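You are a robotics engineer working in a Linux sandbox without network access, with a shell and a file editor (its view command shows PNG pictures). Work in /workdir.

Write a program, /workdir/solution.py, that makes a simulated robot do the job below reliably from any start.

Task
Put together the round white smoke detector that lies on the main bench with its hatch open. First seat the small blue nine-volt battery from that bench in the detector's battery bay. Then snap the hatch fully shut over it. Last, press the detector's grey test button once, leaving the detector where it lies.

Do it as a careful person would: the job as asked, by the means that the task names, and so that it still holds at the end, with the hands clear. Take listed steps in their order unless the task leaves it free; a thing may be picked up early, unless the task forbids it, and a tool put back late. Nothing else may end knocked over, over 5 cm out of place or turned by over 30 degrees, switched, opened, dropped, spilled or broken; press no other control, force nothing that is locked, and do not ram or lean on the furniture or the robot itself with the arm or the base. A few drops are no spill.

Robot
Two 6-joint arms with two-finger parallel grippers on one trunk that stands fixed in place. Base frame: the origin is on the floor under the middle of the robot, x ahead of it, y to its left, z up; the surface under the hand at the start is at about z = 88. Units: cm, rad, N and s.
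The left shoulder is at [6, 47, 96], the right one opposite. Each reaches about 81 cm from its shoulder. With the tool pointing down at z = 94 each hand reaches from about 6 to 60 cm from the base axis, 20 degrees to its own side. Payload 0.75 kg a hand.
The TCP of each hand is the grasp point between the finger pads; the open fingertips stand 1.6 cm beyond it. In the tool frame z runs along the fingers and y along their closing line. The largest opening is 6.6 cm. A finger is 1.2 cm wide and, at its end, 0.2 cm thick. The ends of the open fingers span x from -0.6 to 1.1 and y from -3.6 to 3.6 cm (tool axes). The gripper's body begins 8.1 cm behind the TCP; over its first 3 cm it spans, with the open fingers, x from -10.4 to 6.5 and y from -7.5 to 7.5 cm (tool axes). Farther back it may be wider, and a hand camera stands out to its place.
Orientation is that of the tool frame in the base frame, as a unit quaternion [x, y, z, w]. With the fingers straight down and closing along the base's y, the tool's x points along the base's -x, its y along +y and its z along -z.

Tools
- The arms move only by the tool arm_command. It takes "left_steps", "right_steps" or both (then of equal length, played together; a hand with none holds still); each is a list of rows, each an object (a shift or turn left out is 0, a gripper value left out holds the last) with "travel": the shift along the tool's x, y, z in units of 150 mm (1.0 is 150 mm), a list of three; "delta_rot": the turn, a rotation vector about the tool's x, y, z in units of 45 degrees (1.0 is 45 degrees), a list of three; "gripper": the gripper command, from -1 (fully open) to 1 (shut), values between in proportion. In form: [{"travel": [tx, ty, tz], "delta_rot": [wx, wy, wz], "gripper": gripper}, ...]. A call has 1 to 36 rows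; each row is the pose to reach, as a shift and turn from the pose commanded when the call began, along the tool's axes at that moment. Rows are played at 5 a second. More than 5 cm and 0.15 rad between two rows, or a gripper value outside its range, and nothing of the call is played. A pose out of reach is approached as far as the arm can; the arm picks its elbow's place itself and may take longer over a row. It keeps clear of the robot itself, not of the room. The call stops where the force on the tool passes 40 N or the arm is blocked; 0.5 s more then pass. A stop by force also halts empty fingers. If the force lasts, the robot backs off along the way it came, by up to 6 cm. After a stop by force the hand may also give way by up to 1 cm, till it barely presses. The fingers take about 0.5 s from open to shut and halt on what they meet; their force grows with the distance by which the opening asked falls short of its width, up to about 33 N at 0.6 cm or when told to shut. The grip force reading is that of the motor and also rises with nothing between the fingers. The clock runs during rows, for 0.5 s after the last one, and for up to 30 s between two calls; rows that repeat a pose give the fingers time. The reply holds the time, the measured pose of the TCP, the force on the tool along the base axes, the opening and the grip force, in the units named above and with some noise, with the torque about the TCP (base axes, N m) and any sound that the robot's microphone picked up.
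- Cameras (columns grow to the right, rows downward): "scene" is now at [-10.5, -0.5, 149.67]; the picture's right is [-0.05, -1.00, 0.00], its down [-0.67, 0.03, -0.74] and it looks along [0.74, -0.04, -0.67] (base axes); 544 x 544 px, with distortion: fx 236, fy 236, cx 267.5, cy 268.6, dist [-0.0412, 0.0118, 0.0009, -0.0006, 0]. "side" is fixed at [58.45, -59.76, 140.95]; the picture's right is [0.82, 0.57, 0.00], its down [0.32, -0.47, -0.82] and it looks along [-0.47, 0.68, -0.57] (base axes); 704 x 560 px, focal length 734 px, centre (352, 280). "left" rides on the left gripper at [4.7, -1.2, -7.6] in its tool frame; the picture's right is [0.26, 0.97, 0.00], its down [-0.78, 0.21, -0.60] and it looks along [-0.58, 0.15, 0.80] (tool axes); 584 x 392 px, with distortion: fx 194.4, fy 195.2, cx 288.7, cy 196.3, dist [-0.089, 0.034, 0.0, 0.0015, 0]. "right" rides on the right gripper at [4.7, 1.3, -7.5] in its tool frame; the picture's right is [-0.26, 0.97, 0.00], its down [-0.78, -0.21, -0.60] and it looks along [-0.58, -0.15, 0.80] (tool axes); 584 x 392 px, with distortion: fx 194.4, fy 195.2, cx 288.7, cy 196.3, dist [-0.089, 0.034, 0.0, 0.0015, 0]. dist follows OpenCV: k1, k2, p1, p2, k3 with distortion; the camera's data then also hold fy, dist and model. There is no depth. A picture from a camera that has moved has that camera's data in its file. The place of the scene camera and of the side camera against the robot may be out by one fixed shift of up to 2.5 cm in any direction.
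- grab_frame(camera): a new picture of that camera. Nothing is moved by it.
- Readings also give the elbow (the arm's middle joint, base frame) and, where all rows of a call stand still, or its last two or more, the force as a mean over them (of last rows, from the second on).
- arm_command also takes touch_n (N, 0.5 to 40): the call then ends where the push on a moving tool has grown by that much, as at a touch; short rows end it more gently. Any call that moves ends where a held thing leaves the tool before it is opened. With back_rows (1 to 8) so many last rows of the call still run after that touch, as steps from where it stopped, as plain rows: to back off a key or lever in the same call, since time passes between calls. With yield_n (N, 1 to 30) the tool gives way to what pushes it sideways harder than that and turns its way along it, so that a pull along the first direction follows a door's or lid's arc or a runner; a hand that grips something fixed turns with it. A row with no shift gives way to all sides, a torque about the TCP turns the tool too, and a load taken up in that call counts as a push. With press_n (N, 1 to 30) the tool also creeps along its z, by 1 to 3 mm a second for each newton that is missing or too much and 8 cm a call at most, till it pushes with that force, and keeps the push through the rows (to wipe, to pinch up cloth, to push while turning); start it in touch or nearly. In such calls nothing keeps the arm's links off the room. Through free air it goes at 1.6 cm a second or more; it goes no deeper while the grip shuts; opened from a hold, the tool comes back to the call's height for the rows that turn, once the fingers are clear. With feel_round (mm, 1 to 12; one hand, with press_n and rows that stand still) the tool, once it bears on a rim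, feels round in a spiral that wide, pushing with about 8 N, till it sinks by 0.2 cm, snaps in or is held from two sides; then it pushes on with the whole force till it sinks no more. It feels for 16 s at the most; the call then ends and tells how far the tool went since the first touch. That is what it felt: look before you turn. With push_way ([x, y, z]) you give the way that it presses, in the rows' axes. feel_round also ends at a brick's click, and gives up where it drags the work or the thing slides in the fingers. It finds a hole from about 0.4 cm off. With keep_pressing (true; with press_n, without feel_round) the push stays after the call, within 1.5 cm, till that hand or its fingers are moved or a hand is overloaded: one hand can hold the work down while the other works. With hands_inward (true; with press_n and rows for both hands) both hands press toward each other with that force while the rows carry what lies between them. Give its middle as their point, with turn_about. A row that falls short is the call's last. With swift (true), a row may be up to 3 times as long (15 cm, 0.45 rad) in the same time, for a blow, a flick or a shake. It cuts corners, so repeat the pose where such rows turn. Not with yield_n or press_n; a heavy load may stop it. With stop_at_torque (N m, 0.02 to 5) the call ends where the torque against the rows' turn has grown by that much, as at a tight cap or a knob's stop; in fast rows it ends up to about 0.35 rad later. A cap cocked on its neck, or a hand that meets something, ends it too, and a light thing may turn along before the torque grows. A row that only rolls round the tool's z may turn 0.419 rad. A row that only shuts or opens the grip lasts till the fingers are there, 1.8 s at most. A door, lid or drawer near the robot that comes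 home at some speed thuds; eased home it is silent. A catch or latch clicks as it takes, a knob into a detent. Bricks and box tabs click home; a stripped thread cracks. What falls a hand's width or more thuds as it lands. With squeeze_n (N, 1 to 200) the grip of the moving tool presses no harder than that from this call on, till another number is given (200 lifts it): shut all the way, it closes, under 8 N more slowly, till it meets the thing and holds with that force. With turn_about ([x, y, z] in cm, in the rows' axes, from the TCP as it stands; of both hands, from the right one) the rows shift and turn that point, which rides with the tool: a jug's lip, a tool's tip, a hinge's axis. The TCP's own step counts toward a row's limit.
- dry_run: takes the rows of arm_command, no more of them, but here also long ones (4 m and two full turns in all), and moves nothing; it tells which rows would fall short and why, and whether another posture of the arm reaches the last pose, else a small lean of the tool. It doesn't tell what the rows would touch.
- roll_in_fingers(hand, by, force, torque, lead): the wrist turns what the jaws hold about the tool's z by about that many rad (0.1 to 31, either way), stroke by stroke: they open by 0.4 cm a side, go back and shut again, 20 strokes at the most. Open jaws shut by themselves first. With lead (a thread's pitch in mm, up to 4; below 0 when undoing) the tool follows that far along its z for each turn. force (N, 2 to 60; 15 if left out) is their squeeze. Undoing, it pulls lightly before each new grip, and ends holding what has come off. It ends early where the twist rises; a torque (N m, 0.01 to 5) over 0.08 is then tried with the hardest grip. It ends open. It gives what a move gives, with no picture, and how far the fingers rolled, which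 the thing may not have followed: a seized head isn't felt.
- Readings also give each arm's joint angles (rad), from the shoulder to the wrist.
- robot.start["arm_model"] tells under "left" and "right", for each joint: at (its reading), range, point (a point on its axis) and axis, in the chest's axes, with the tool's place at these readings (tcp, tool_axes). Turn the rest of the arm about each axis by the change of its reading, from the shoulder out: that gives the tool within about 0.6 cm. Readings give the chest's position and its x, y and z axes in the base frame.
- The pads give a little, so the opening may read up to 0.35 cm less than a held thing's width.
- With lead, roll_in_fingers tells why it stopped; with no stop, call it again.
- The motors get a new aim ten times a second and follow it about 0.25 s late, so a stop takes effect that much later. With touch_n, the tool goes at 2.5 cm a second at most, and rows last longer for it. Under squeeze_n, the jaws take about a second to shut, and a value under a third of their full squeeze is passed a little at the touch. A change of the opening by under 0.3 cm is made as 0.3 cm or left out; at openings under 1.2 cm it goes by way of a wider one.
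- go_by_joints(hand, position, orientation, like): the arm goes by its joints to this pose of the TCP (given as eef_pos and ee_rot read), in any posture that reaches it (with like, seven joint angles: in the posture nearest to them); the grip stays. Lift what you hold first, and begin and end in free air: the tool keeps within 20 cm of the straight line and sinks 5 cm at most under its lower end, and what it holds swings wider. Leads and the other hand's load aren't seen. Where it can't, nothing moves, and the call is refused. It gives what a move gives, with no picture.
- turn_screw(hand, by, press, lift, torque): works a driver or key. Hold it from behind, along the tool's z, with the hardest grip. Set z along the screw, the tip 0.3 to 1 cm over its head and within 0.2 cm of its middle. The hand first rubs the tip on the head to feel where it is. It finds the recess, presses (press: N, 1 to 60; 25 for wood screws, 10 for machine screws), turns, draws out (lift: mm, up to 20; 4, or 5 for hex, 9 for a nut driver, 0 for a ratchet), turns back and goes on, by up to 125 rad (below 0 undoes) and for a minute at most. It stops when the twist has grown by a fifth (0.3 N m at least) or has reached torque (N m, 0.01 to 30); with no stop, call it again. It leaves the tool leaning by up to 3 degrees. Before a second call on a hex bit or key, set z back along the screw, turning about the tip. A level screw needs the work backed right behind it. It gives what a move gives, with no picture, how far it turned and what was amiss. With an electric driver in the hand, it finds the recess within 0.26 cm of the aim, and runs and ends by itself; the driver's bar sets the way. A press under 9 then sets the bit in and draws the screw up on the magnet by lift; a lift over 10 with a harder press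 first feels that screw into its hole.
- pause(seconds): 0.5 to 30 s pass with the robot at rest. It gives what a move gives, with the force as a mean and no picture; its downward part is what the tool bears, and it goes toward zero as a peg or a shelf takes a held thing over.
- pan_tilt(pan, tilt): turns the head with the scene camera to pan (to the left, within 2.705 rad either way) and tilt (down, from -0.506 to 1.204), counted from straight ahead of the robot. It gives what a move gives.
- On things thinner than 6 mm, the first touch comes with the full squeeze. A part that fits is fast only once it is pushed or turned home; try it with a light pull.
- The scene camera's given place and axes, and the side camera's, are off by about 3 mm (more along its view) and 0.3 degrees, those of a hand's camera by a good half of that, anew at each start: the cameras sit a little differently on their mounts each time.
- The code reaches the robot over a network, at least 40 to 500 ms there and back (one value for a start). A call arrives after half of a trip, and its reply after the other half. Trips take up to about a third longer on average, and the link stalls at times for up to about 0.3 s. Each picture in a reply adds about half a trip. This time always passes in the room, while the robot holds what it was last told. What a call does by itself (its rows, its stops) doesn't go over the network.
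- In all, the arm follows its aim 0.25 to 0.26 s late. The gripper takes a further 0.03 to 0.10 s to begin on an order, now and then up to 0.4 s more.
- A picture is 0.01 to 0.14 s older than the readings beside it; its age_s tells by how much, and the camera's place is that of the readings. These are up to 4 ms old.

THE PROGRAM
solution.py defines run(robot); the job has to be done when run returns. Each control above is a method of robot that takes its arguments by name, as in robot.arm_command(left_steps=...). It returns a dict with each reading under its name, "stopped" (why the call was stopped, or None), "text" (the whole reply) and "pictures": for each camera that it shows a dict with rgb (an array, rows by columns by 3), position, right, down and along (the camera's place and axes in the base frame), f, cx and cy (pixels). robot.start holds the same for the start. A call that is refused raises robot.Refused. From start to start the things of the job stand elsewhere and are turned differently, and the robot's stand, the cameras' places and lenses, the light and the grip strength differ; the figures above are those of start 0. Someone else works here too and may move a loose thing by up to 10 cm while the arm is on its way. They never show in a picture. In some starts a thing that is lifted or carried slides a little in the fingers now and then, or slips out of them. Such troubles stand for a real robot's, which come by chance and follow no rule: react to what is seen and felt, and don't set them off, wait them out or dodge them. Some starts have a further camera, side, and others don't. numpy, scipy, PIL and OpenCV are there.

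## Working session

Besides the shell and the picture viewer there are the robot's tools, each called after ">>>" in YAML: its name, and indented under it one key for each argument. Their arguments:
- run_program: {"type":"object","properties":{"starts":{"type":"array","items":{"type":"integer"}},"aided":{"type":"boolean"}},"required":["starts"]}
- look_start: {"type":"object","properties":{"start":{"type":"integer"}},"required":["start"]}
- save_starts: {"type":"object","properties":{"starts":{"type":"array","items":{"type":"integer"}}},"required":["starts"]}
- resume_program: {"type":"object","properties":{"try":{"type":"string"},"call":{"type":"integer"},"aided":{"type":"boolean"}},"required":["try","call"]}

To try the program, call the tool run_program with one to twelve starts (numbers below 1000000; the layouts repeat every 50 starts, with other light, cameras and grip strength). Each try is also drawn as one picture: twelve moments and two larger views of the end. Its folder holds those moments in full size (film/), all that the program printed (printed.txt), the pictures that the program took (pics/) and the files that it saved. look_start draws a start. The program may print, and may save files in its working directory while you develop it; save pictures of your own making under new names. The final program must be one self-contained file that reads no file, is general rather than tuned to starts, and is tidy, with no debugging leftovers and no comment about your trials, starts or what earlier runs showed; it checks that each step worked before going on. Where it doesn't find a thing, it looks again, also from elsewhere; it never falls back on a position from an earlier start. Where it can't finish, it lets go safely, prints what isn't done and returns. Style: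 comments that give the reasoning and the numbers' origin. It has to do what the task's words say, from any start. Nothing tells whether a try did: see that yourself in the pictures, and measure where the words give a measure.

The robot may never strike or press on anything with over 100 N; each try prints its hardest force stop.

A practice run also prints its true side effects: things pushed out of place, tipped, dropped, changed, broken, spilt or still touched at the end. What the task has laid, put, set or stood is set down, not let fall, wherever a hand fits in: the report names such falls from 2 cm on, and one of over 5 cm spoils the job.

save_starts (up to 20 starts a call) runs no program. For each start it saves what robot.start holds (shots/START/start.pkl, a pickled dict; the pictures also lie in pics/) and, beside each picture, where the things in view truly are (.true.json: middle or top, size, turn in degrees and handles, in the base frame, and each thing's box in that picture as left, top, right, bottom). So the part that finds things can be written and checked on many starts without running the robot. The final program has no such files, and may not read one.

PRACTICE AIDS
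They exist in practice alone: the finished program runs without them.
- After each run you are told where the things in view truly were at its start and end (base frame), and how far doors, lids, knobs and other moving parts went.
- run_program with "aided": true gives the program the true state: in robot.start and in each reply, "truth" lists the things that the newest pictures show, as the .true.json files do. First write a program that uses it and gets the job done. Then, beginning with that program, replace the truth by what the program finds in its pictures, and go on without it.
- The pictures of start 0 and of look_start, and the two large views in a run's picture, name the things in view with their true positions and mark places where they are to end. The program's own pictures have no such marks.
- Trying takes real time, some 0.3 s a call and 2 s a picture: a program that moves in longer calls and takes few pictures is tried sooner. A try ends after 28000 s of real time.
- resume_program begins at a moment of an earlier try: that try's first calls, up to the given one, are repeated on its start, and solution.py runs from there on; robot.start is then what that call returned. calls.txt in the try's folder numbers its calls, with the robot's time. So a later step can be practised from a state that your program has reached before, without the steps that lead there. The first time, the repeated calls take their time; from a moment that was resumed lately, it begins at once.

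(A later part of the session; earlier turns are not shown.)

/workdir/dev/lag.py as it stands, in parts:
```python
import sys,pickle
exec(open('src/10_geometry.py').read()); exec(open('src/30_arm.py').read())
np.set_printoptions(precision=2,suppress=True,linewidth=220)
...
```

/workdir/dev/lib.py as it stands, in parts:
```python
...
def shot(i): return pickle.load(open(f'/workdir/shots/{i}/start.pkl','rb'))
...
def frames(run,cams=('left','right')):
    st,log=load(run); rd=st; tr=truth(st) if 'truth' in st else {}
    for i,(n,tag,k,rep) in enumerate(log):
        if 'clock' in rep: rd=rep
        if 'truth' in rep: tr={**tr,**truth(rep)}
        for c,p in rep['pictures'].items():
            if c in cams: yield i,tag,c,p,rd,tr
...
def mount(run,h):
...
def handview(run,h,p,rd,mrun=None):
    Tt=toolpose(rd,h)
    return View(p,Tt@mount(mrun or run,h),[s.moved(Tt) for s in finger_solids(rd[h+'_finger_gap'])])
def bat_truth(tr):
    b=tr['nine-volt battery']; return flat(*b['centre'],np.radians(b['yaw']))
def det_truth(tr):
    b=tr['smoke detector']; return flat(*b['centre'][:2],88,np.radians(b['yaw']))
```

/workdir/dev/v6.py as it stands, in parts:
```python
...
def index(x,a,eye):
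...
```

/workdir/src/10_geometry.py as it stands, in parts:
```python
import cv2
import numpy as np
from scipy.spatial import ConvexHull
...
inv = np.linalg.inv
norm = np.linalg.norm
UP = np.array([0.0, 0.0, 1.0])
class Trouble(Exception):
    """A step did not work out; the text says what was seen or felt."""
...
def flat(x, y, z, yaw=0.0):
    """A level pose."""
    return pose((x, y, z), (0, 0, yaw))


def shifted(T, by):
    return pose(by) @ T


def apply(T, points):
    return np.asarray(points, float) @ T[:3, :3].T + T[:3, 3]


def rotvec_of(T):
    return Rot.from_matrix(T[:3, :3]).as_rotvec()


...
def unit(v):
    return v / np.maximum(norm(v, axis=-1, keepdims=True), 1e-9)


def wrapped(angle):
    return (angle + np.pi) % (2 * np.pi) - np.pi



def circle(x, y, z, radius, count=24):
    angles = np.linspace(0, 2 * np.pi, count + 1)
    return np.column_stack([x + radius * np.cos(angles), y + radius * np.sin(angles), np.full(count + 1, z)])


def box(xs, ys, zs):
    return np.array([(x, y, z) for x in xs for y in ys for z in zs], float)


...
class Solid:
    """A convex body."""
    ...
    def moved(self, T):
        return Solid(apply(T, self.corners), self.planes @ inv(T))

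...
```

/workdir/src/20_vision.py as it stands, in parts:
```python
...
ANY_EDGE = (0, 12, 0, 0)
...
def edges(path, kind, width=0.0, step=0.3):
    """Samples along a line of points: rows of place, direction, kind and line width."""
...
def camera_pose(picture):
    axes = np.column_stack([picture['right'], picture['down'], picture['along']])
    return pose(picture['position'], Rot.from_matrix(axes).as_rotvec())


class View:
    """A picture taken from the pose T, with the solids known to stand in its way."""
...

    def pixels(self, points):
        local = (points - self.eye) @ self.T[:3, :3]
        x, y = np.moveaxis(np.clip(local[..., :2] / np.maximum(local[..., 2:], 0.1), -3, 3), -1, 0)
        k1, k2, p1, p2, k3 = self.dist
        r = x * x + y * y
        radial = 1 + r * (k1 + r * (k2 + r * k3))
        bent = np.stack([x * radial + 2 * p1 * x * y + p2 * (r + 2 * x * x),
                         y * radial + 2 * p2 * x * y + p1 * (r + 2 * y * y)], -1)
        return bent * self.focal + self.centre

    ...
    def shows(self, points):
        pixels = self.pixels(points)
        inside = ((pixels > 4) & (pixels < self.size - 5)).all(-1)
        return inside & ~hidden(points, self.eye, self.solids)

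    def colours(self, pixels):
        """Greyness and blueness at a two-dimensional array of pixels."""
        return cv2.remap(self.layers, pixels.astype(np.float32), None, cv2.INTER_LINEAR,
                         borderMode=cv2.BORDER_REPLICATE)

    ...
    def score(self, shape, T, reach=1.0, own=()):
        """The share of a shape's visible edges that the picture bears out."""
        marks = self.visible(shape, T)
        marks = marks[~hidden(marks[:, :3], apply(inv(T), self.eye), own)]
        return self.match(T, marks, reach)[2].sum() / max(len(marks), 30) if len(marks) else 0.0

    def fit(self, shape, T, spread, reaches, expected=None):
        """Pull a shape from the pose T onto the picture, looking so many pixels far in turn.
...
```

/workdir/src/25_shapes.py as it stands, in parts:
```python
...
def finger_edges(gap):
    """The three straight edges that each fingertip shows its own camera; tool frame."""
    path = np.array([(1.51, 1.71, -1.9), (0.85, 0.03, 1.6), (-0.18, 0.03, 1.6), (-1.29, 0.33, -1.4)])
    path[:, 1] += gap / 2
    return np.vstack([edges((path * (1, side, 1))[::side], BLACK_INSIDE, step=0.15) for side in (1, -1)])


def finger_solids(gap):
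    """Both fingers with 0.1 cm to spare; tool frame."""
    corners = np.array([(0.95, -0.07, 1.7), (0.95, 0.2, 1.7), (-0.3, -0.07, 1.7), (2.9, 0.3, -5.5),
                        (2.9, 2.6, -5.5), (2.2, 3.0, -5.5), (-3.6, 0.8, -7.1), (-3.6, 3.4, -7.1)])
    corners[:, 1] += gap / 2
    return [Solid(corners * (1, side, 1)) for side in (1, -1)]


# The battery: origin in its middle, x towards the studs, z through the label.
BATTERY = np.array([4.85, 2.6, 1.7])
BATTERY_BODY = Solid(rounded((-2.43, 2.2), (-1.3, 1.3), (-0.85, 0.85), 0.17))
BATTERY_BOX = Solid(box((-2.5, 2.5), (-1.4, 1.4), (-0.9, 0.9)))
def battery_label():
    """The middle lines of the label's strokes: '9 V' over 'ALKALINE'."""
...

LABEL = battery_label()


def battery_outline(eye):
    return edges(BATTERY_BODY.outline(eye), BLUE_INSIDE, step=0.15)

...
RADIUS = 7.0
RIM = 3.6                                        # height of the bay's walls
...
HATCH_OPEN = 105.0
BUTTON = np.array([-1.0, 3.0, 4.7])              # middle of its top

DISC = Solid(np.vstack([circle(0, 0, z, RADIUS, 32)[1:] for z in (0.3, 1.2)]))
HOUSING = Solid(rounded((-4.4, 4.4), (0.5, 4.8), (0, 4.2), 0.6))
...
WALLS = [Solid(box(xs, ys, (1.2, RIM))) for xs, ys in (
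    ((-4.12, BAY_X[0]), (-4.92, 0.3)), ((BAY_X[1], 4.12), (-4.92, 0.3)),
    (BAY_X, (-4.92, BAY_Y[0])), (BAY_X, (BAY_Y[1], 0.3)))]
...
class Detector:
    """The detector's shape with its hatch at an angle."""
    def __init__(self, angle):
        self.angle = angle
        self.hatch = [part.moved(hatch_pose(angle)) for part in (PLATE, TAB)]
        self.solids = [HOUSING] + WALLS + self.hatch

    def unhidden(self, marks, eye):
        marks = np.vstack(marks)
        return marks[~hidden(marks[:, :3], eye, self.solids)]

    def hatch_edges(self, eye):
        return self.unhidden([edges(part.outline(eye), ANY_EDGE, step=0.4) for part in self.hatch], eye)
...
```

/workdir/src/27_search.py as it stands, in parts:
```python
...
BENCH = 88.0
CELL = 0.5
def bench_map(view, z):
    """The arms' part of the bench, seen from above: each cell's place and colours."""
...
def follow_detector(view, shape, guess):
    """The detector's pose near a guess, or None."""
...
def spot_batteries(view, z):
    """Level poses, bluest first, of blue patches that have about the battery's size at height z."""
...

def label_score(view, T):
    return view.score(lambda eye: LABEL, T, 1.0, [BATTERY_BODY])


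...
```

View /workdir/dev/b.png

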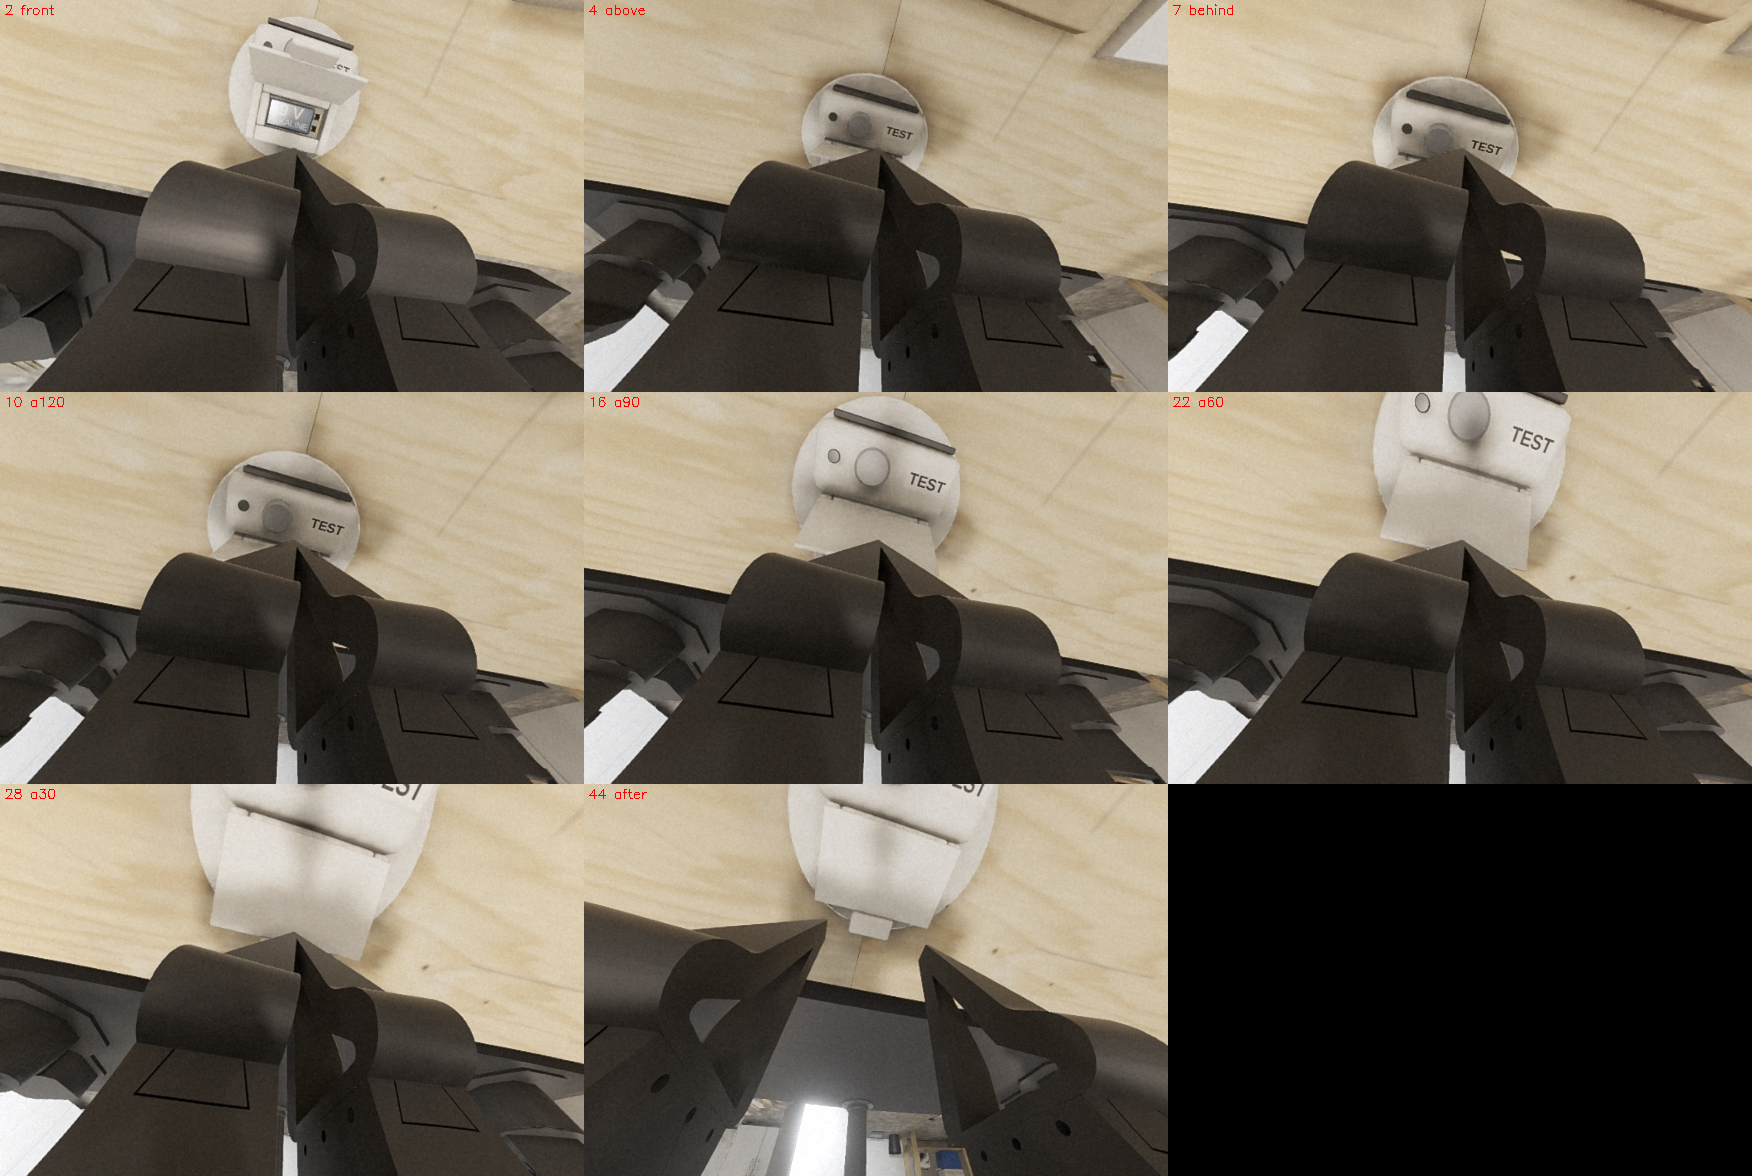

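View /workdir/dev/a.png

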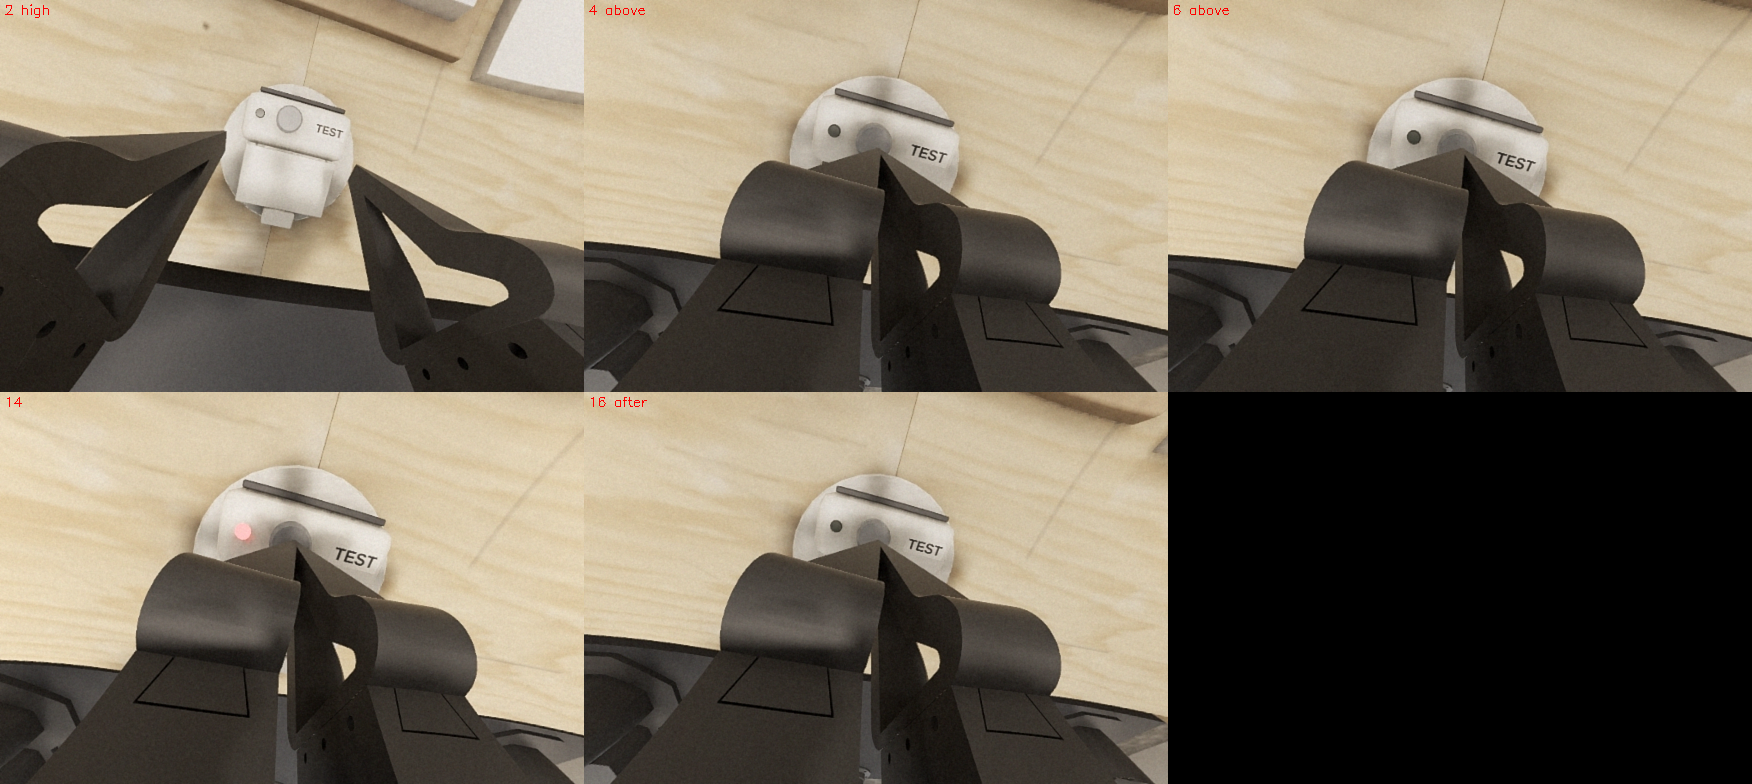

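```bash
cd /workdir; python3 - <<'EOF'
import re
p='src/20_vision.py'; s=open(p).read()
s=s.replace('''    def pixels(self, points):
        local''','''    def behind(self, solids, T):
        """The same view, with these solids at the pose T in its way as well."""
        view = copy.copy(self)
        view.solids = self.solids + [solid.moved(T) for solid in solids]
        return view

    def pixels(self, points):
        local''')
open(p,'w').write(s)
p='src/10_geometry.py'; s=open(p).read()
s=s.replace("import cv2\n","import copy\nimport itertools\n\nimport cv2\n",1).replace("% (2 * np.pi) - np.pi\n\n\n\n","% (2 * np.pi) - np.pi\n\n\n")
open(p,'w').write(s)

p='src/25_shapes.py'; s=open(p).read()
s=s.replace('''LABEL = battery_label()
''','''LABEL = battery_label()
# A 0.05 cm grid over the label, and where it has ink.
FACE = np.insert(np.dstack(np.meshgrid(np.arange(-2.15, 2.0, 0.05), np.arange(-1.1, 1.15, 0.05))), 2, 0.86, axis=2)
INK = (norm(FACE[:, :, None] - LABEL[:, :3], axis=-1) < 0.04 + LABEL[:, 10] / 2).any(-1).astype(np.float32)
''')
s=s.replace('''

# The battery: origin''','''

# The gripper's body, from its data, and the camera on it; tool frame.
HAND_BODY = [Solid(box((-10.4, 6.5), (-7.5, 7.5), (-20, -8.1))), Solid(box((2, 9), (-4.5, 4.5), (-14, -6)))]

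# The battery: origin''',1)
s=s.replace('''BUTTON = np.array([-1.0, 3.0, 4.7])              # middle of its top
''','''BUTTON = np.array([-1.0, 3.0, 4.7])              # middle of its top
LAMP = np.array([-3.2, 3.0, 4.3])
''')
s=s.replace('''        self.solids = [HOUSING] + WALLS + self.hatch
''','''        self.solids = [HOUSING] + WALLS + self.hatch
        # Points along its outer edges, for keeping a hand clear of it.
        ridges = [circle(0, 0, 1.5, RADIUS), box((-4.12, 4.12), (-4.92, 0.3), [RIM])[[0, 1, 3, 2, 0]],
                  box((-4.4, 4.4), (0.5, 5.2), [4.3])[[0, 1, 3, 2, 0]], [BUTTON, LAMP]]
        ridges += [part.corners[[1, 5, 7, 3, 1]] for part in self.hatch]
        self.points = np.vstack([edges(ridge, ANY_EDGE, step=1.0)[:, :3] for ridge in ridges])
''')
open(p,'w').write(s)

p='src/27_search.py'; s=open(p).read()
s=s[:s.index('def label_score')]
s+='''def label_match(view, T):
    """How well the label's print correlates with the picture: under 0.2 if it is the wrong way round."""
    points = apply(T, FACE)
    seen = view.shows(points.reshape(-1, 3)).reshape(INK.shape)
    if seen.mean() < 0.3 or apply(inv(T), view.eye)[2] < 2:
        return 0.0
    weight = seen.astype(np.float32)

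    def detail(image):
        # What is between a stroke and a letter in size; that leaves glare out.
        fine, coarse = (cv2.GaussianBlur(image * weight, (0, 0), size)
                        / (cv2.GaussianBlur(weight, (0, 0), size) + 1e-3) for size in (2.6, 9.0))
        return unit((fine - coarse)[seen] - (fine - coarse)[seen].mean())

    return detail(view.colours(view.pixels(points))[..., 0]) @ detail(INK)


def fit_battery(view, guesses):
    """The best fit from these poses, and its scores for outline and label."""
    spread, fits = (1.5, 1.5, 1.5, 5, 5, 10), []
    for guess, reaches in itertools.product(guesses, ((3, 2), (16, 12, 8, 4, 2))):
        T = view.fit(battery_outline, guess, spread, reaches)
        T = view.fit(battery_edges, T, spread, (2, 2, 1.5), guess)
        fits.append((T, view.score(battery_outline, T), label_match(view, T)))
    return max(fits, key=lambda fit: fit[1] + fit[2])


def follow_battery(view, guesses):
    """The battery's pose near one of the guesses, or None. Its outline will do, should the label glare."""
    T, outline, label = fit_battery(view, guesses)
    return T if outline > 0.7 or (outline > 0.3 and label > 0.45) else None


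def find_battery(view, z):
    """The battery's pose, wherever it lies in the picture near the height z, or None."""
    for patch in spot_batteries(view, z)[:3]:
        T, outline, label = fit_battery(view, [patch, patch @ flat(0, 0, 0, np.pi)])
        if outline > 0.3 and label > 0.4:
            return T
    return None


def hatch_angle(view, T):
    """The angle, in degrees, at which the hatch's outline fits the picture best."""
    def best(angles, reach):
        return max(angles, key=lambda angle: view.score(Detector(angle).hatch_edges, T, reach))

    coarse = best(np.arange(0, HATCH_OPEN + 1, 5), 2.0)
    return best(np.clip(coarse + np.arange(-4, 5), 0, HATCH_OPEN), 1.0)


class Bench:
    """Where a picture shows bare wood."""

    def __init__(self, view):
        self.places, colours = bench_map(view, BENCH)
        grey, blue = np.moveaxis(colours, -1, 0)
        lit = grey > np.nanpercentile(grey, 90) - 0.6
        # Wood is what most lit cells look like; the median filter takes out knots and seams.
        bare = lit & (np.abs(blue - np.median(blue[lit])) < 0.1)
        bare = cv2.medianBlur(bare.astype(np.uint8), 5)
        self.room = cv2.distanceTransform(np.pad(bare, 1), cv2.DIST_L2, 5)[1:-1, 1:-1] * CELL

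    def spots(self, room):
        """Places, 3 cm apart, with so many cm of bare wood all round."""
        return self.places[::6, ::6][self.room[::6, ::6] >= room]
'''
open(p,'w').write(s)
EOF
cat > src/30_arm.py <<'EOF'


# ---------------------------------------------------------------------------
# The arms
# ---------------------------------------------------------------------------

OPEN = 6.6                            # largest finger opening
TIP = np.array([0.3, 0.0, 1.6])       # middle of the fingertips' end edges, tool frame
JOINTS = [0, 1, 3, 4, 5, 6]           # the third of the seven readings is no joint
WRIST = 20.0                          # from the TCP back to the wrist's centre

# Friction makes a joint stand still till its command is this far ahead (rad), and the
# servos yield this much to a torque (rad per N m); both from sweeps of each joint.
PLAY = np.array([2.0, 17.0, 7.0, 2.0, 4.0, 2.5]) * 1e-3
YIELD = np.array([4.0, 6.7, 3.2, 0.0, 7.0, 0.0]) * 1e-3
IDLE_TORQUE = np.array([0.0, 0.73, 0.0, 0.0, 0.0, 0.0])


def pointing(tip, yaw, tilt=0.0, roll=0.0):
    """The tool's pose with its fingertips at tip and its x (the camera's side) towards yaw.

    With tilt the fingers lean towards that side, which lengthens the reach that way
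    and brings the camera over the fingertips; roll leans them across it. In degrees.
    """
    yaw, tilt, roll = np.radians([yaw, tilt, roll])
    T = flat(*tip, yaw) @ pose(rotvec=(np.pi, 0, 0))
    return T @ pose(rotvec=(0, tilt, 0)) @ pose(rotvec=(roll, 0, 0)) @ pose(-TIP)


class Link:
    """The robot, with its latest readings and a count of the clicks it has heard."""

    def __init__(self, robot):
        self.robot, self.reading, self.clicks = robot, robot.start, 0
        self.model = robot.start['arm_model']

    def call(self, name, **arguments):
        try:
            reply = getattr(self.robot, name)(**arguments)
        except self.robot.Refused as refusal:
            raise Trouble(f'{name} was refused: {refusal}') from refusal
        if 'clock' in reply:
            self.reading = reply
        self.clicks += 'click' in str(reply.get('heard'))
        return reply

    def picture(self, camera):
        return self.call('grab_frame', camera=camera)['pictures'][camera]


class Arm:
    """Kinematics and moves of one arm. Poses are 'as read' from the motors."""

    def __init__(self, link, name):
        self.link, self.name = link, name
        model = link.model[name]
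        chest = np.eye(4)
        chest[:3, :3] = np.transpose(link.reading['chest axes'])
        chest[:3, 3] = link.reading['chest position']
        self.zero = np.array(model['at'])[JOINTS]
        self.limits = np.array(model['range'])[JOINTS].T
        self.points = apply(chest, np.array(model['point'])[JOINTS])
        self.axes = unit(np.array(model['axis'])[JOINTS] @ chest[:3, :3].T)
        self.tool = chest @ pose(model['tcp'], Rot.from_matrix(np.transpose(model['tool_axes'])).as_rotvec())
        self.shoulder, elbow, wrist = self.points[[1, 2, 4]]
        self.upper, self.lower = norm(elbow - self.shoulder), norm(wrist - elbow)
        self.lead = np.zeros(6)       # how far each joint's command is ahead of the joint

    def get(self, key):
        return self.link.reading[f'{self.name}_{key}']

    def pose(self):
        return pose(self.get('eef_pos'), Rot.from_quat(self.get('ee_rot')).as_rotvec())

    def gap(self):
        return self.get('finger_gap')

    def joints(self):
        # The tool's pose is read more finely than the joint angles are.
        return self.solve(self.pose(), np.array(self.get('joint angles'))[JOINTS])

    def forward(self, q):
        """The tool's pose and the Jacobian at joint angles q."""
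        T, axes, points = np.eye(4), [], []
        turns = Rot.from_rotvec(self.axes * (q - self.zero)[:, None]).as_matrix()
        for axis, point, R in zip(self.axes, self.points, turns):
            axes.append(T[:3, :3] @ axis)
            points.append(apply(T, point))
            link = np.eye(4)
            link[:3, :3], link[:3, 3] = R, point - R @ point
            T = T @ link
        T = T @ self.tool
        return T, np.vstack([np.cross(axes, T[:3, 3] - points).T, np.transpose(axes)])

    def solve(self, T, q):
        """Joint angles near q that bring the tool to T, or as near as they can."""
        weight = np.array([1, 1, 1, WRIST, WRIST, WRIST])
        for _ in range(40):
            at, jacobian = self.forward(q)
            error = np.r_[T[:3, 3] - at[:3, 3], rotvec_of(T @ inv(at))] * weight
            if norm(error) < 2e-3:
                break
            A = jacobian * weight[:, None]
            step = np.linalg.solve(A.T @ A + 0.3 * np.eye(6), A.T @ error)
            q = q + step * min(1.0, 0.5 / np.abs(step).max())
            q[:5] = np.clip(q[:5], *self.limits[:, :5])
        return q

    def bends(self, T):
        """With the tool at T, elbow up: the cm left to stretch, and the wrist's pitch and roll."""
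        out = T[:3, 3] - WRIST * T[:3, 2] - self.shoulder
        span, way = norm(out), unit(out)
        along = min((span ** 2 + self.upper ** 2 - self.lower ** 2) / (2 * span), self.upper)
        forearm = unit(out - along * way - np.sqrt(self.upper ** 2 - along ** 2) * unit(UP - way[2] * way))
        x, y, z = forearm @ T[:3, :3]
        return self.upper + self.lower - span, np.arccos(np.clip(z, -1, 1)), np.arctan2(-y, -x)

    def ease(self, T):
        """How far T is inside the arm's limits, in cm; a wrist angle counts by the hand's length."""
        slack, pitch, roll = self.bends(T)
        # A wrist that is nearly straight would have to spin for small turns of the tool.
        return min(slack, WRIST * min(self.limits[1, 4] - pitch, pitch - 0.3, self.limits[1, 5] - abs(roll)))

    def within_reach(self, T, slack=2.0):
        """T, drawn in towards the shoulder as far as need be."""
        out = T[:3, 3] - WRIST * T[:3, 2] - self.shoulder
        most = np.sqrt(max((self.upper + self.lower - slack) ** 2 - out[2] ** 2, 0))
        return shifted(T, -unit(out * (1, 1, 0)) * max(norm(out[:2]) - most, 0))

    def line(self, q0, target, speed, arch=0.0):
        """Joint angles, row by row, from q0 along a straight or arched line of the TCP to target."""
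        here = self.forward(q0)[0]
        if norm(rotvec_of(inv(here) @ target)) < 0.4 and norm(target[:3, 3] - here[:3, 3]) < 15:
            q1 = self.solve(target, q0)
        else:
            # The wrist may have to roll the long way round, as it can't pass its stop.
            q1 = self.solve(target, np.r_[self.zero[:5], self.bends(target)[2]])
            q1[5] = wrapped(q1[5])
        q1[5] = np.clip(q1[5], *self.limits[:, 5])
        way = self.forward(q1)[0][:3, 3] - here[:3, 3]
        # Five rows a second, of which none may turn by more than 0.15 rad.
        turn = abs((q1 - q0)[5]) + np.abs(q1 - q0)[[0, 3]].sum() + abs((q1 - q0)[[1, 2, 4]].sum())
        count = int(np.ceil(max((norm(way) + 2 * arch) * 5 / speed, turn / 0.12, 1)))
        path = []
        for s in np.arange(1, count) / count:
            q = q0 + s * (q1 - q0)
            T = self.forward(q)[0]
            T[:3, 3] = here[:3, 3] + s * way + arch * min(1, 4 * s, 4 - 4 * s) * UP
            path.append(self.solve(self.within_reach(T, 0.3), q))
        return path + [q1]

    def feel_lead(self):
        """Each joint's lead from the force reading, which is that of the motors' torques."""
        T, jacobian = self.forward(self.joints())
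        jacobian[:3] += np.cross(jacobian[3:].T, -WRIST * T[:3, 2]).T
        force = self.link.reading.get(f'{self.name}_mean force', self.get('ft_force'))
        torque = jacobian.T @ np.r_[np.array(force) / 100, self.get('ft_torque')]
        return (IDLE_TORQUE - torque) * YIELD

    def follow(self, path, gap=None, **options):
        """Play a joint path, with each command leading its joint by the joint's play.

        Returns why it was stopped, or None.
        """
        lead = self.lead.copy()
        poses = [self.forward(path[0] + lead)[0]]
        for before, q in zip(path, path[1:]):
            lead = np.where(np.abs(q - before) > 5e-4, PLAY * np.sign(q - before), lead)
            last = poses[-1]
            step = inv(last) @ self.forward(q + lead)[0]
            # A row may take 5 cm and 0.15 rad at the most.
            parts = int(max(norm(step[:3, 3]) / 4.5, norm(rotvec_of(step)) / 0.14)) + 1
            poses += [last @ pose(step[:3, 3] * s, rotvec_of(step) * s)
                      for s in np.arange(1, parts + 1) / parts]
        self.lead[3:] = lead[3:]
        for first in range(0, len(poses) - 1, 34):
            origin = inv(poses[first])
            rows = [self.row(origin @ T, gap) for T in poses[first + 1:first + 35]]
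            # Repeating the last row lets the arm arrive and gives a mean of the force.
            stopped = self.send(rows + rows[-1:] * 2, **options)
            if stopped:
                return stopped
        return None

    def send(self, rows, **options):
        reply = self.link.call('arm_command', **{f'{self.name}_steps': rows}, **options)
        self.lead[:3] = self.feel_lead()[:3]
        return reply['stopped']

    @staticmethod
    def row(step, gap=None):
        row = {'travel': (step[:3, 3] / 15).tolist(),
               'delta_rot': (rotvec_of(step) / (np.pi / 4)).tolist()}
        if gap is not None:
            row['gripper'] = float(np.clip(1 - 2 * gap / OPEN, -1, 1))
        return row

    def move(self, *targets, speed, gap=None, **options):
        """Go through these poses at speed (cm/s). Returns why it was stopped, or None."""
        path = [self.joints()]
        for target in targets:
            path += self.line(path[-1], target, speed)
        return self.follow(path, gap, **options)

    def lift(self, height, gap=None):
        return self.move(shifted(self.pose(), height * UP), speed=6, gap=gap)

    def grip(self, gap):
        self.send([self.row(np.eye(4), gap)] * 3)


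class Hand(Arm):
    """An arm with its camera."""

    def __init__(self, link, name):
        super().__init__(link, name)
        # The camera sits a little off its given place; the fingertips in its picture tell how.
        picture = link.picture(name)
        self.mount = inv(self.pose()) @ camera_pose(picture)
        view, marks = View(picture, self.mount), finger_edges(self.gap())
        T = view.fit(lambda eye: marks, np.eye(4), (0.3, 0.3, 0.3, 0.2, 0.2, 0.2), (14, 8, 4, 2, 2))
        if view.score(lambda eye: marks, T) > 0.7:
            self.mount = inv(T) @ self.mount

    def view(self):
        T = self.pose()
        return View(self.link.picture(self.name), T @ self.mount).behind(finger_solids(self.gap()), T)

    def vantages(self, place, height):
        """Poses, best first, with the fingertips at height and place in sight between them."""
        sight, roll = unit(TIP - self.mount[:3, 3]), self.bends(self.pose())[2]
        options = []
        for yaw, tilt in itertools.product(range(0, 360, 30), (25, 10, -5, -20)):
            T = pointing(place, yaw, tilt)
            ray = T[:3, :3] @ sight
            T = shifted(T, ray * (height - place[2]) / ray[2])
            if self.ease(T) > 2:
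                # A steep view is the nearer and clearer one; rolling the wrist takes time.
                options.append((3 * np.arccos(-ray[2]) + abs(self.bends(T)[2] - roll), T))
        return [T for _, T in sorted(options, key=lambda option: option[0])]
EOF
cat > dev/w4.py <<'EOF'
exec(open('/workdir/dev/lib.py').read())
class R: 
    start=shot(0); Refused=Exception
L=Link(R); rng=np.random.default_rng(0)
for h in ('left','right'):
    a=Arm(L,h); print(a.bends(a.pose()),a.joints())
    for i in range(8):
        T=pointing((rng.uniform(25,45),rng.uniform(-10,10),rng.uniform(89,103)),rng.uniform(-180,180),rng.uniform(-25,25),rng.uniform(-20,20))
        t=time.time(); p=a.line(a.joints(),T,10); q=p[-1]
        print(np.array(a.bends(T)),q,'ease %.1f'%a.ease(T),'err %.2f'%norm(a.forward(q)[0]-T),len(p),'%.2fs'%(time.time()-t),np.abs(np.diff(p,axis=0)).max(0))
# hatch angle & lamp
for run in (9,11,12):
    Dt=None
    for i,tag,c,p,rd,tr in frames(run,('left',)):
        v=handview(run,'left',p,rd,9); ang=tr['battery hatch']['now']; sh=Detector(ang)
        if run==9: v=v.behind([BATTERY_BOX],shifted(bat_truth(tr),(-.1,-.4,.3)))
        T=follow_detector(v,sh,det_truth(tr))
        if T is None: print(run,i,tag,'none'); continue
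        t=time.time(); a=hatch_angle(v,T); t=time.time()-t
        E=inv(det_truth(tr))@T
        print(run,i,tag,E[:3,3],np.degrees(rotvec_of(E)),'hatch',ang,a,'%.1fs'%t,'lamp',v.colours(v.pixels(apply(T,[[LAMP,LAMP+(0,1.2,0),LAMP+(.2,0,0),LAMP-(.2,0,0)]])))[0,:,1])
EOF
python3 dev/w4.py
```

```text
(np.float64(6.818763106919043), np.float64(1.7430717898983468), np.float64(1.0506508449457204)) [1.05 0.26 1.16 0.   1.74 1.05]
[0.9  1.53 1.03] [0.88 0.98 0.54 0.38 1.53 1.03] ease 0.9 err 0.00 13 0.01s [0.02 0.09 0.12 0.03 0.03 0.02]
[-4.06  2.29  0.44] [ 0.99  0.83  0.65 -0.14  1.96  0.5 ] ease -4.1 err 4.09 9 0.01s [0.01 0.09 0.11 0.02 0.05 0.06]
[-6.79  1.76  2.09] [0.91 1.04 0.16 0.25 1.75 2.09] ease -6.8 err 6.39 14 0.02s [0.01 0.18 0.33 0.02 0.13 0.11]
[7.04 1.22 1.8 ] [1.04 0.62 1.17 0.13 1.22 1.8 ] ease 7.0 err 0.00 11 0.01s [0.   0.04 0.02 0.01 0.05 0.07]
[-4.97  2.04  0.91] [0.93 0.95 0.16 0.2  2.05 0.9 ] ease -5.0 err 4.77 7 0.01s [0.02 0.24 0.43 0.04 0.19 0.03]
[ 0.55  1.64 -0.73] [ 1.03  0.97  0.47 -0.11  1.64 -0.74] ease 0.6 err 0.00 17 0.01s [0.   0.08 0.12 0.01 0.03 0.11]
[6.22 1.58 3.13] [0.88 0.39 1.11 0.13 1.58 3.05] ease -1.6 err 0.11 20 0.01s [0.01 0.01 0.   0.01 0.01 0.1 ]
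[3.32 1.33 0.32] [1.02 0.7  0.86 0.01 1.33 0.31] ease 3.3 err 0.00 11 0.01s [0.   0.05 0.05 0.   0.05 0.07]
(np.float64(11.464056528721201), np.float64(1.6677603094528863), np.float64(-0.682479085373183)) [ 0.69  0.04  1.45 -0.    1.67  0.68]
[-9.62  2.31  0.19] [ 1.14  0.86  0.53  0.16  1.97 -0.27] ease -9.6 err 7.97 15 0.02s [0.04 0.11 0.19 0.01 0.09 0.07]
[10.6   1.35 -2.5 ] [ 1.17  0.38  1.4  -0.4   1.35  2.5 ] ease 10.6 err 0.00 23 0.01s [0.03 0.02 0.01 0.02 0.01 0.08]
[7.18 1.48 2.75] [ 0.91  0.59  1.18  0.18  1.48 -2.75] ease 6.0 err 0.00 33 0.02s [0.01 0.02 0.02 0.01 0.01 0.1 ]
[-7.92  2.09 -0.48] [ 1.24  1.18  0.03 -0.19  2.17  0.49] ease -7.9 err 8.00 16 0.02s [0.05 0.46 0.74 0.07 0.38 0.14]
[1.66 1.34 1.53] [ 1.16  0.79  0.67 -0.12  1.34 -1.53] ease 1.7 err 0.00 27 0.02s [0.03 0.05 0.08 0.01 0.02 0.09]
[-0.61  1.82  2.24] [ 0.85  1.05  0.03  0.11  1.9  -2.23] ease -0.6 err 1.24 28 0.04s [0.01 0.56 0.7  0.03 0.59 0.13]
[-5.49  2.09 -1.49] [ 1.2   0.85  0.53 -0.3   1.92  1.59] ease -5.5 err 6.37 16 0.02s [0.04 0.1  0.15 0.02 0.06 0.07]
[-13.03   1.98  -1.77] [0.84 1.22 0.03 0.4  2.04 1.73] ease -13.0 err 12.38 15 0.02s [0.01 0.43 0.75 0.11 0.48 0.28]
9 14 high [ 0.44 -0.06 -0.  ] [ 1.35 -0.52  0.59] hatch 105.0 105.0 0.1s lamp [-0.12 -0.12 -0.11 -0.12]
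9 16 mid none
9 18 low none
9 20 at none
9 23 shut none
9 25 lifted none
9 26 a none
9 28 b [ 0.35 -0.14  0.04] [ 0.13 -0.22  0.4 ] hatch 105.0 101.0 0.1s lamp [-0.14 -0.13 -0.13 -0.13]
9 30 c [ 0.43 -0.12  0.15] [ 0.84 -0.64  0.08] hatch 105.0 104.0 0.1s lamp [-0.14 -0.14 -0.13 -0.14]
9 32 d [ 0.42 -0.11  0.11] [ 0.26 -0.9   0.51] hatch 105.0 103.0 0.1s lamp [-0.15 -0.05 -0.15 -0.14]
9 34 e [ 0.46 -0.12  0.12] [ 1.07 -0.67  0.12] hatch 105.0 105.0 0.1s lamp [-0.14 -0.06 -0.13 -0.14]
9 37 f [ 0.42 -0.12  0.09] [ 1.04 -0.59  0.2 ] hatch 105.0 105.0 0.1s lamp [-0.14 -0.14 -0.15 -0.16]
9 39 g [ 0.43 -0.11  0.1 ] [-0.07 -0.85  0.93] hatch 105.0 99.0 0.1s lamp [-0.14 -0.13 -0.14 -0.15]
9 41 h [ 0.46 -0.14  0.06] [ 1.1  -0.68  0.13] hatch 105.0 105.0 0.1s lamp [-0.15 -0.14 -0.14 -0.14]
9 43 h [ 0.47 -0.09  0.08] [ 1.18 -0.67  0.19] hatch 105.0 105.0 0.1s lamp [-0.13 -0.13 -0.14 -0.15]
9 45 i [ 0.41 -0.12  0.07] [ 0.41 -1.47  0.14] hatch 105.0 102.0 0.1s lamp [-0.14 -0.15 -0.15 -0.15]
9 48 released [ 0.45 -0.13  0.1 ] [ 0.71 -0.84 -0.04] hatch 105.0 104.0 0.1s lamp [-0.14 -0.15 -0.14 -0.15]
9 50 up [ 0.41 -0.07  0.09] [ 0.53 -0.79  0.38] hatch 105.0 104.0 0.1s lamp [-0.14 -0.06 -0.14 -0.15]
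9 52 shut [ 0.36 -0.16 -0.1 ] [-1.29 -0.58  1.24] hatch 105.0 102.0 0.2s lamp [-0.13 -0.05 -0.14 -0.14]
11 2 front [0.33 0.11 0.11] [ 0.93 -0.55 -0.11] hatch 105.0 0.0 0.2s lamp [-0.14 -0.06 -0.08 -0.15]
11 4 above [ 0.25  0.07 -0.09] [-2.54  0.68  0.39] hatch 105.0 100.0 0.2s lamp [-0.14 -0.09 -0.15 -0.15]
11 7 behind none
11 10 a120 [ 0.28  0.09 -0.08] [-1.79  2.31  0.3 ] hatch 102.7 103.0 0.2s lamp [-0.13 -0.11 -0.14 -0.18]
11 16 a90 [ 0.22  0.09 -0.05] [-0.31 -1.2   0.04] hatch 76.2 74.0 0.2s lamp [-0.08 -0.05 -0.11 -0.09]
11 22 a60 [ 0.19  0.15 -0.02] [-0.63 -1.26  0.15] hatch 50.5 41.0 0.2s lamp [-0.1  -0.07 -0.08 -0.12]
11 28 a30 [0.25 0.04 0.01] [ 0.96 -0.17 -0.26] hatch 22.9 23.0 0.2s lamp [-0.05 -0.05 -0.05 -0.04]
11 44 after [0.21 0.02 0.01] [ 0.37 -0.18  0.15] hatch -0.0 0.0 0.2s lamp [-0.04 -0.05 -0.05 -0.04]
12 2 high [ 0.37 -0.01  0.08] [ 0.75 -0.47 -0.01] hatch -0.0 0.0 0.2s lamp [-0.11 -0.05 -0.07 -0.1 ]
12 4 above [ 0.27 -0.03  0.04] [-1.37  0.11  0.27] hatch -0.0 0.0 0.2s lamp [-0.14 -0.05 -0.11 -0.15]
12 6 above [ 0.28 -0.04  0.14] [-1.52 -2.2   0.36] hatch -0.0 45.0 0.2s lamp [-0.14 -0.05 -0.17 -0.13]
12 14  [ 0.38 -0.04  0.13] [-1.61 -2.31  0.13] hatch -0.0 52.0 0.2s lamp [-0.23 -0.05 -0.24 -0.24]
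12 16 after [ 0.36 -0.    0.05] [-1.27  0.02  0.39] hatch -0.0 0.0 0.2s lamp [-0.18 -0.06 -0.13 -0.14]
```

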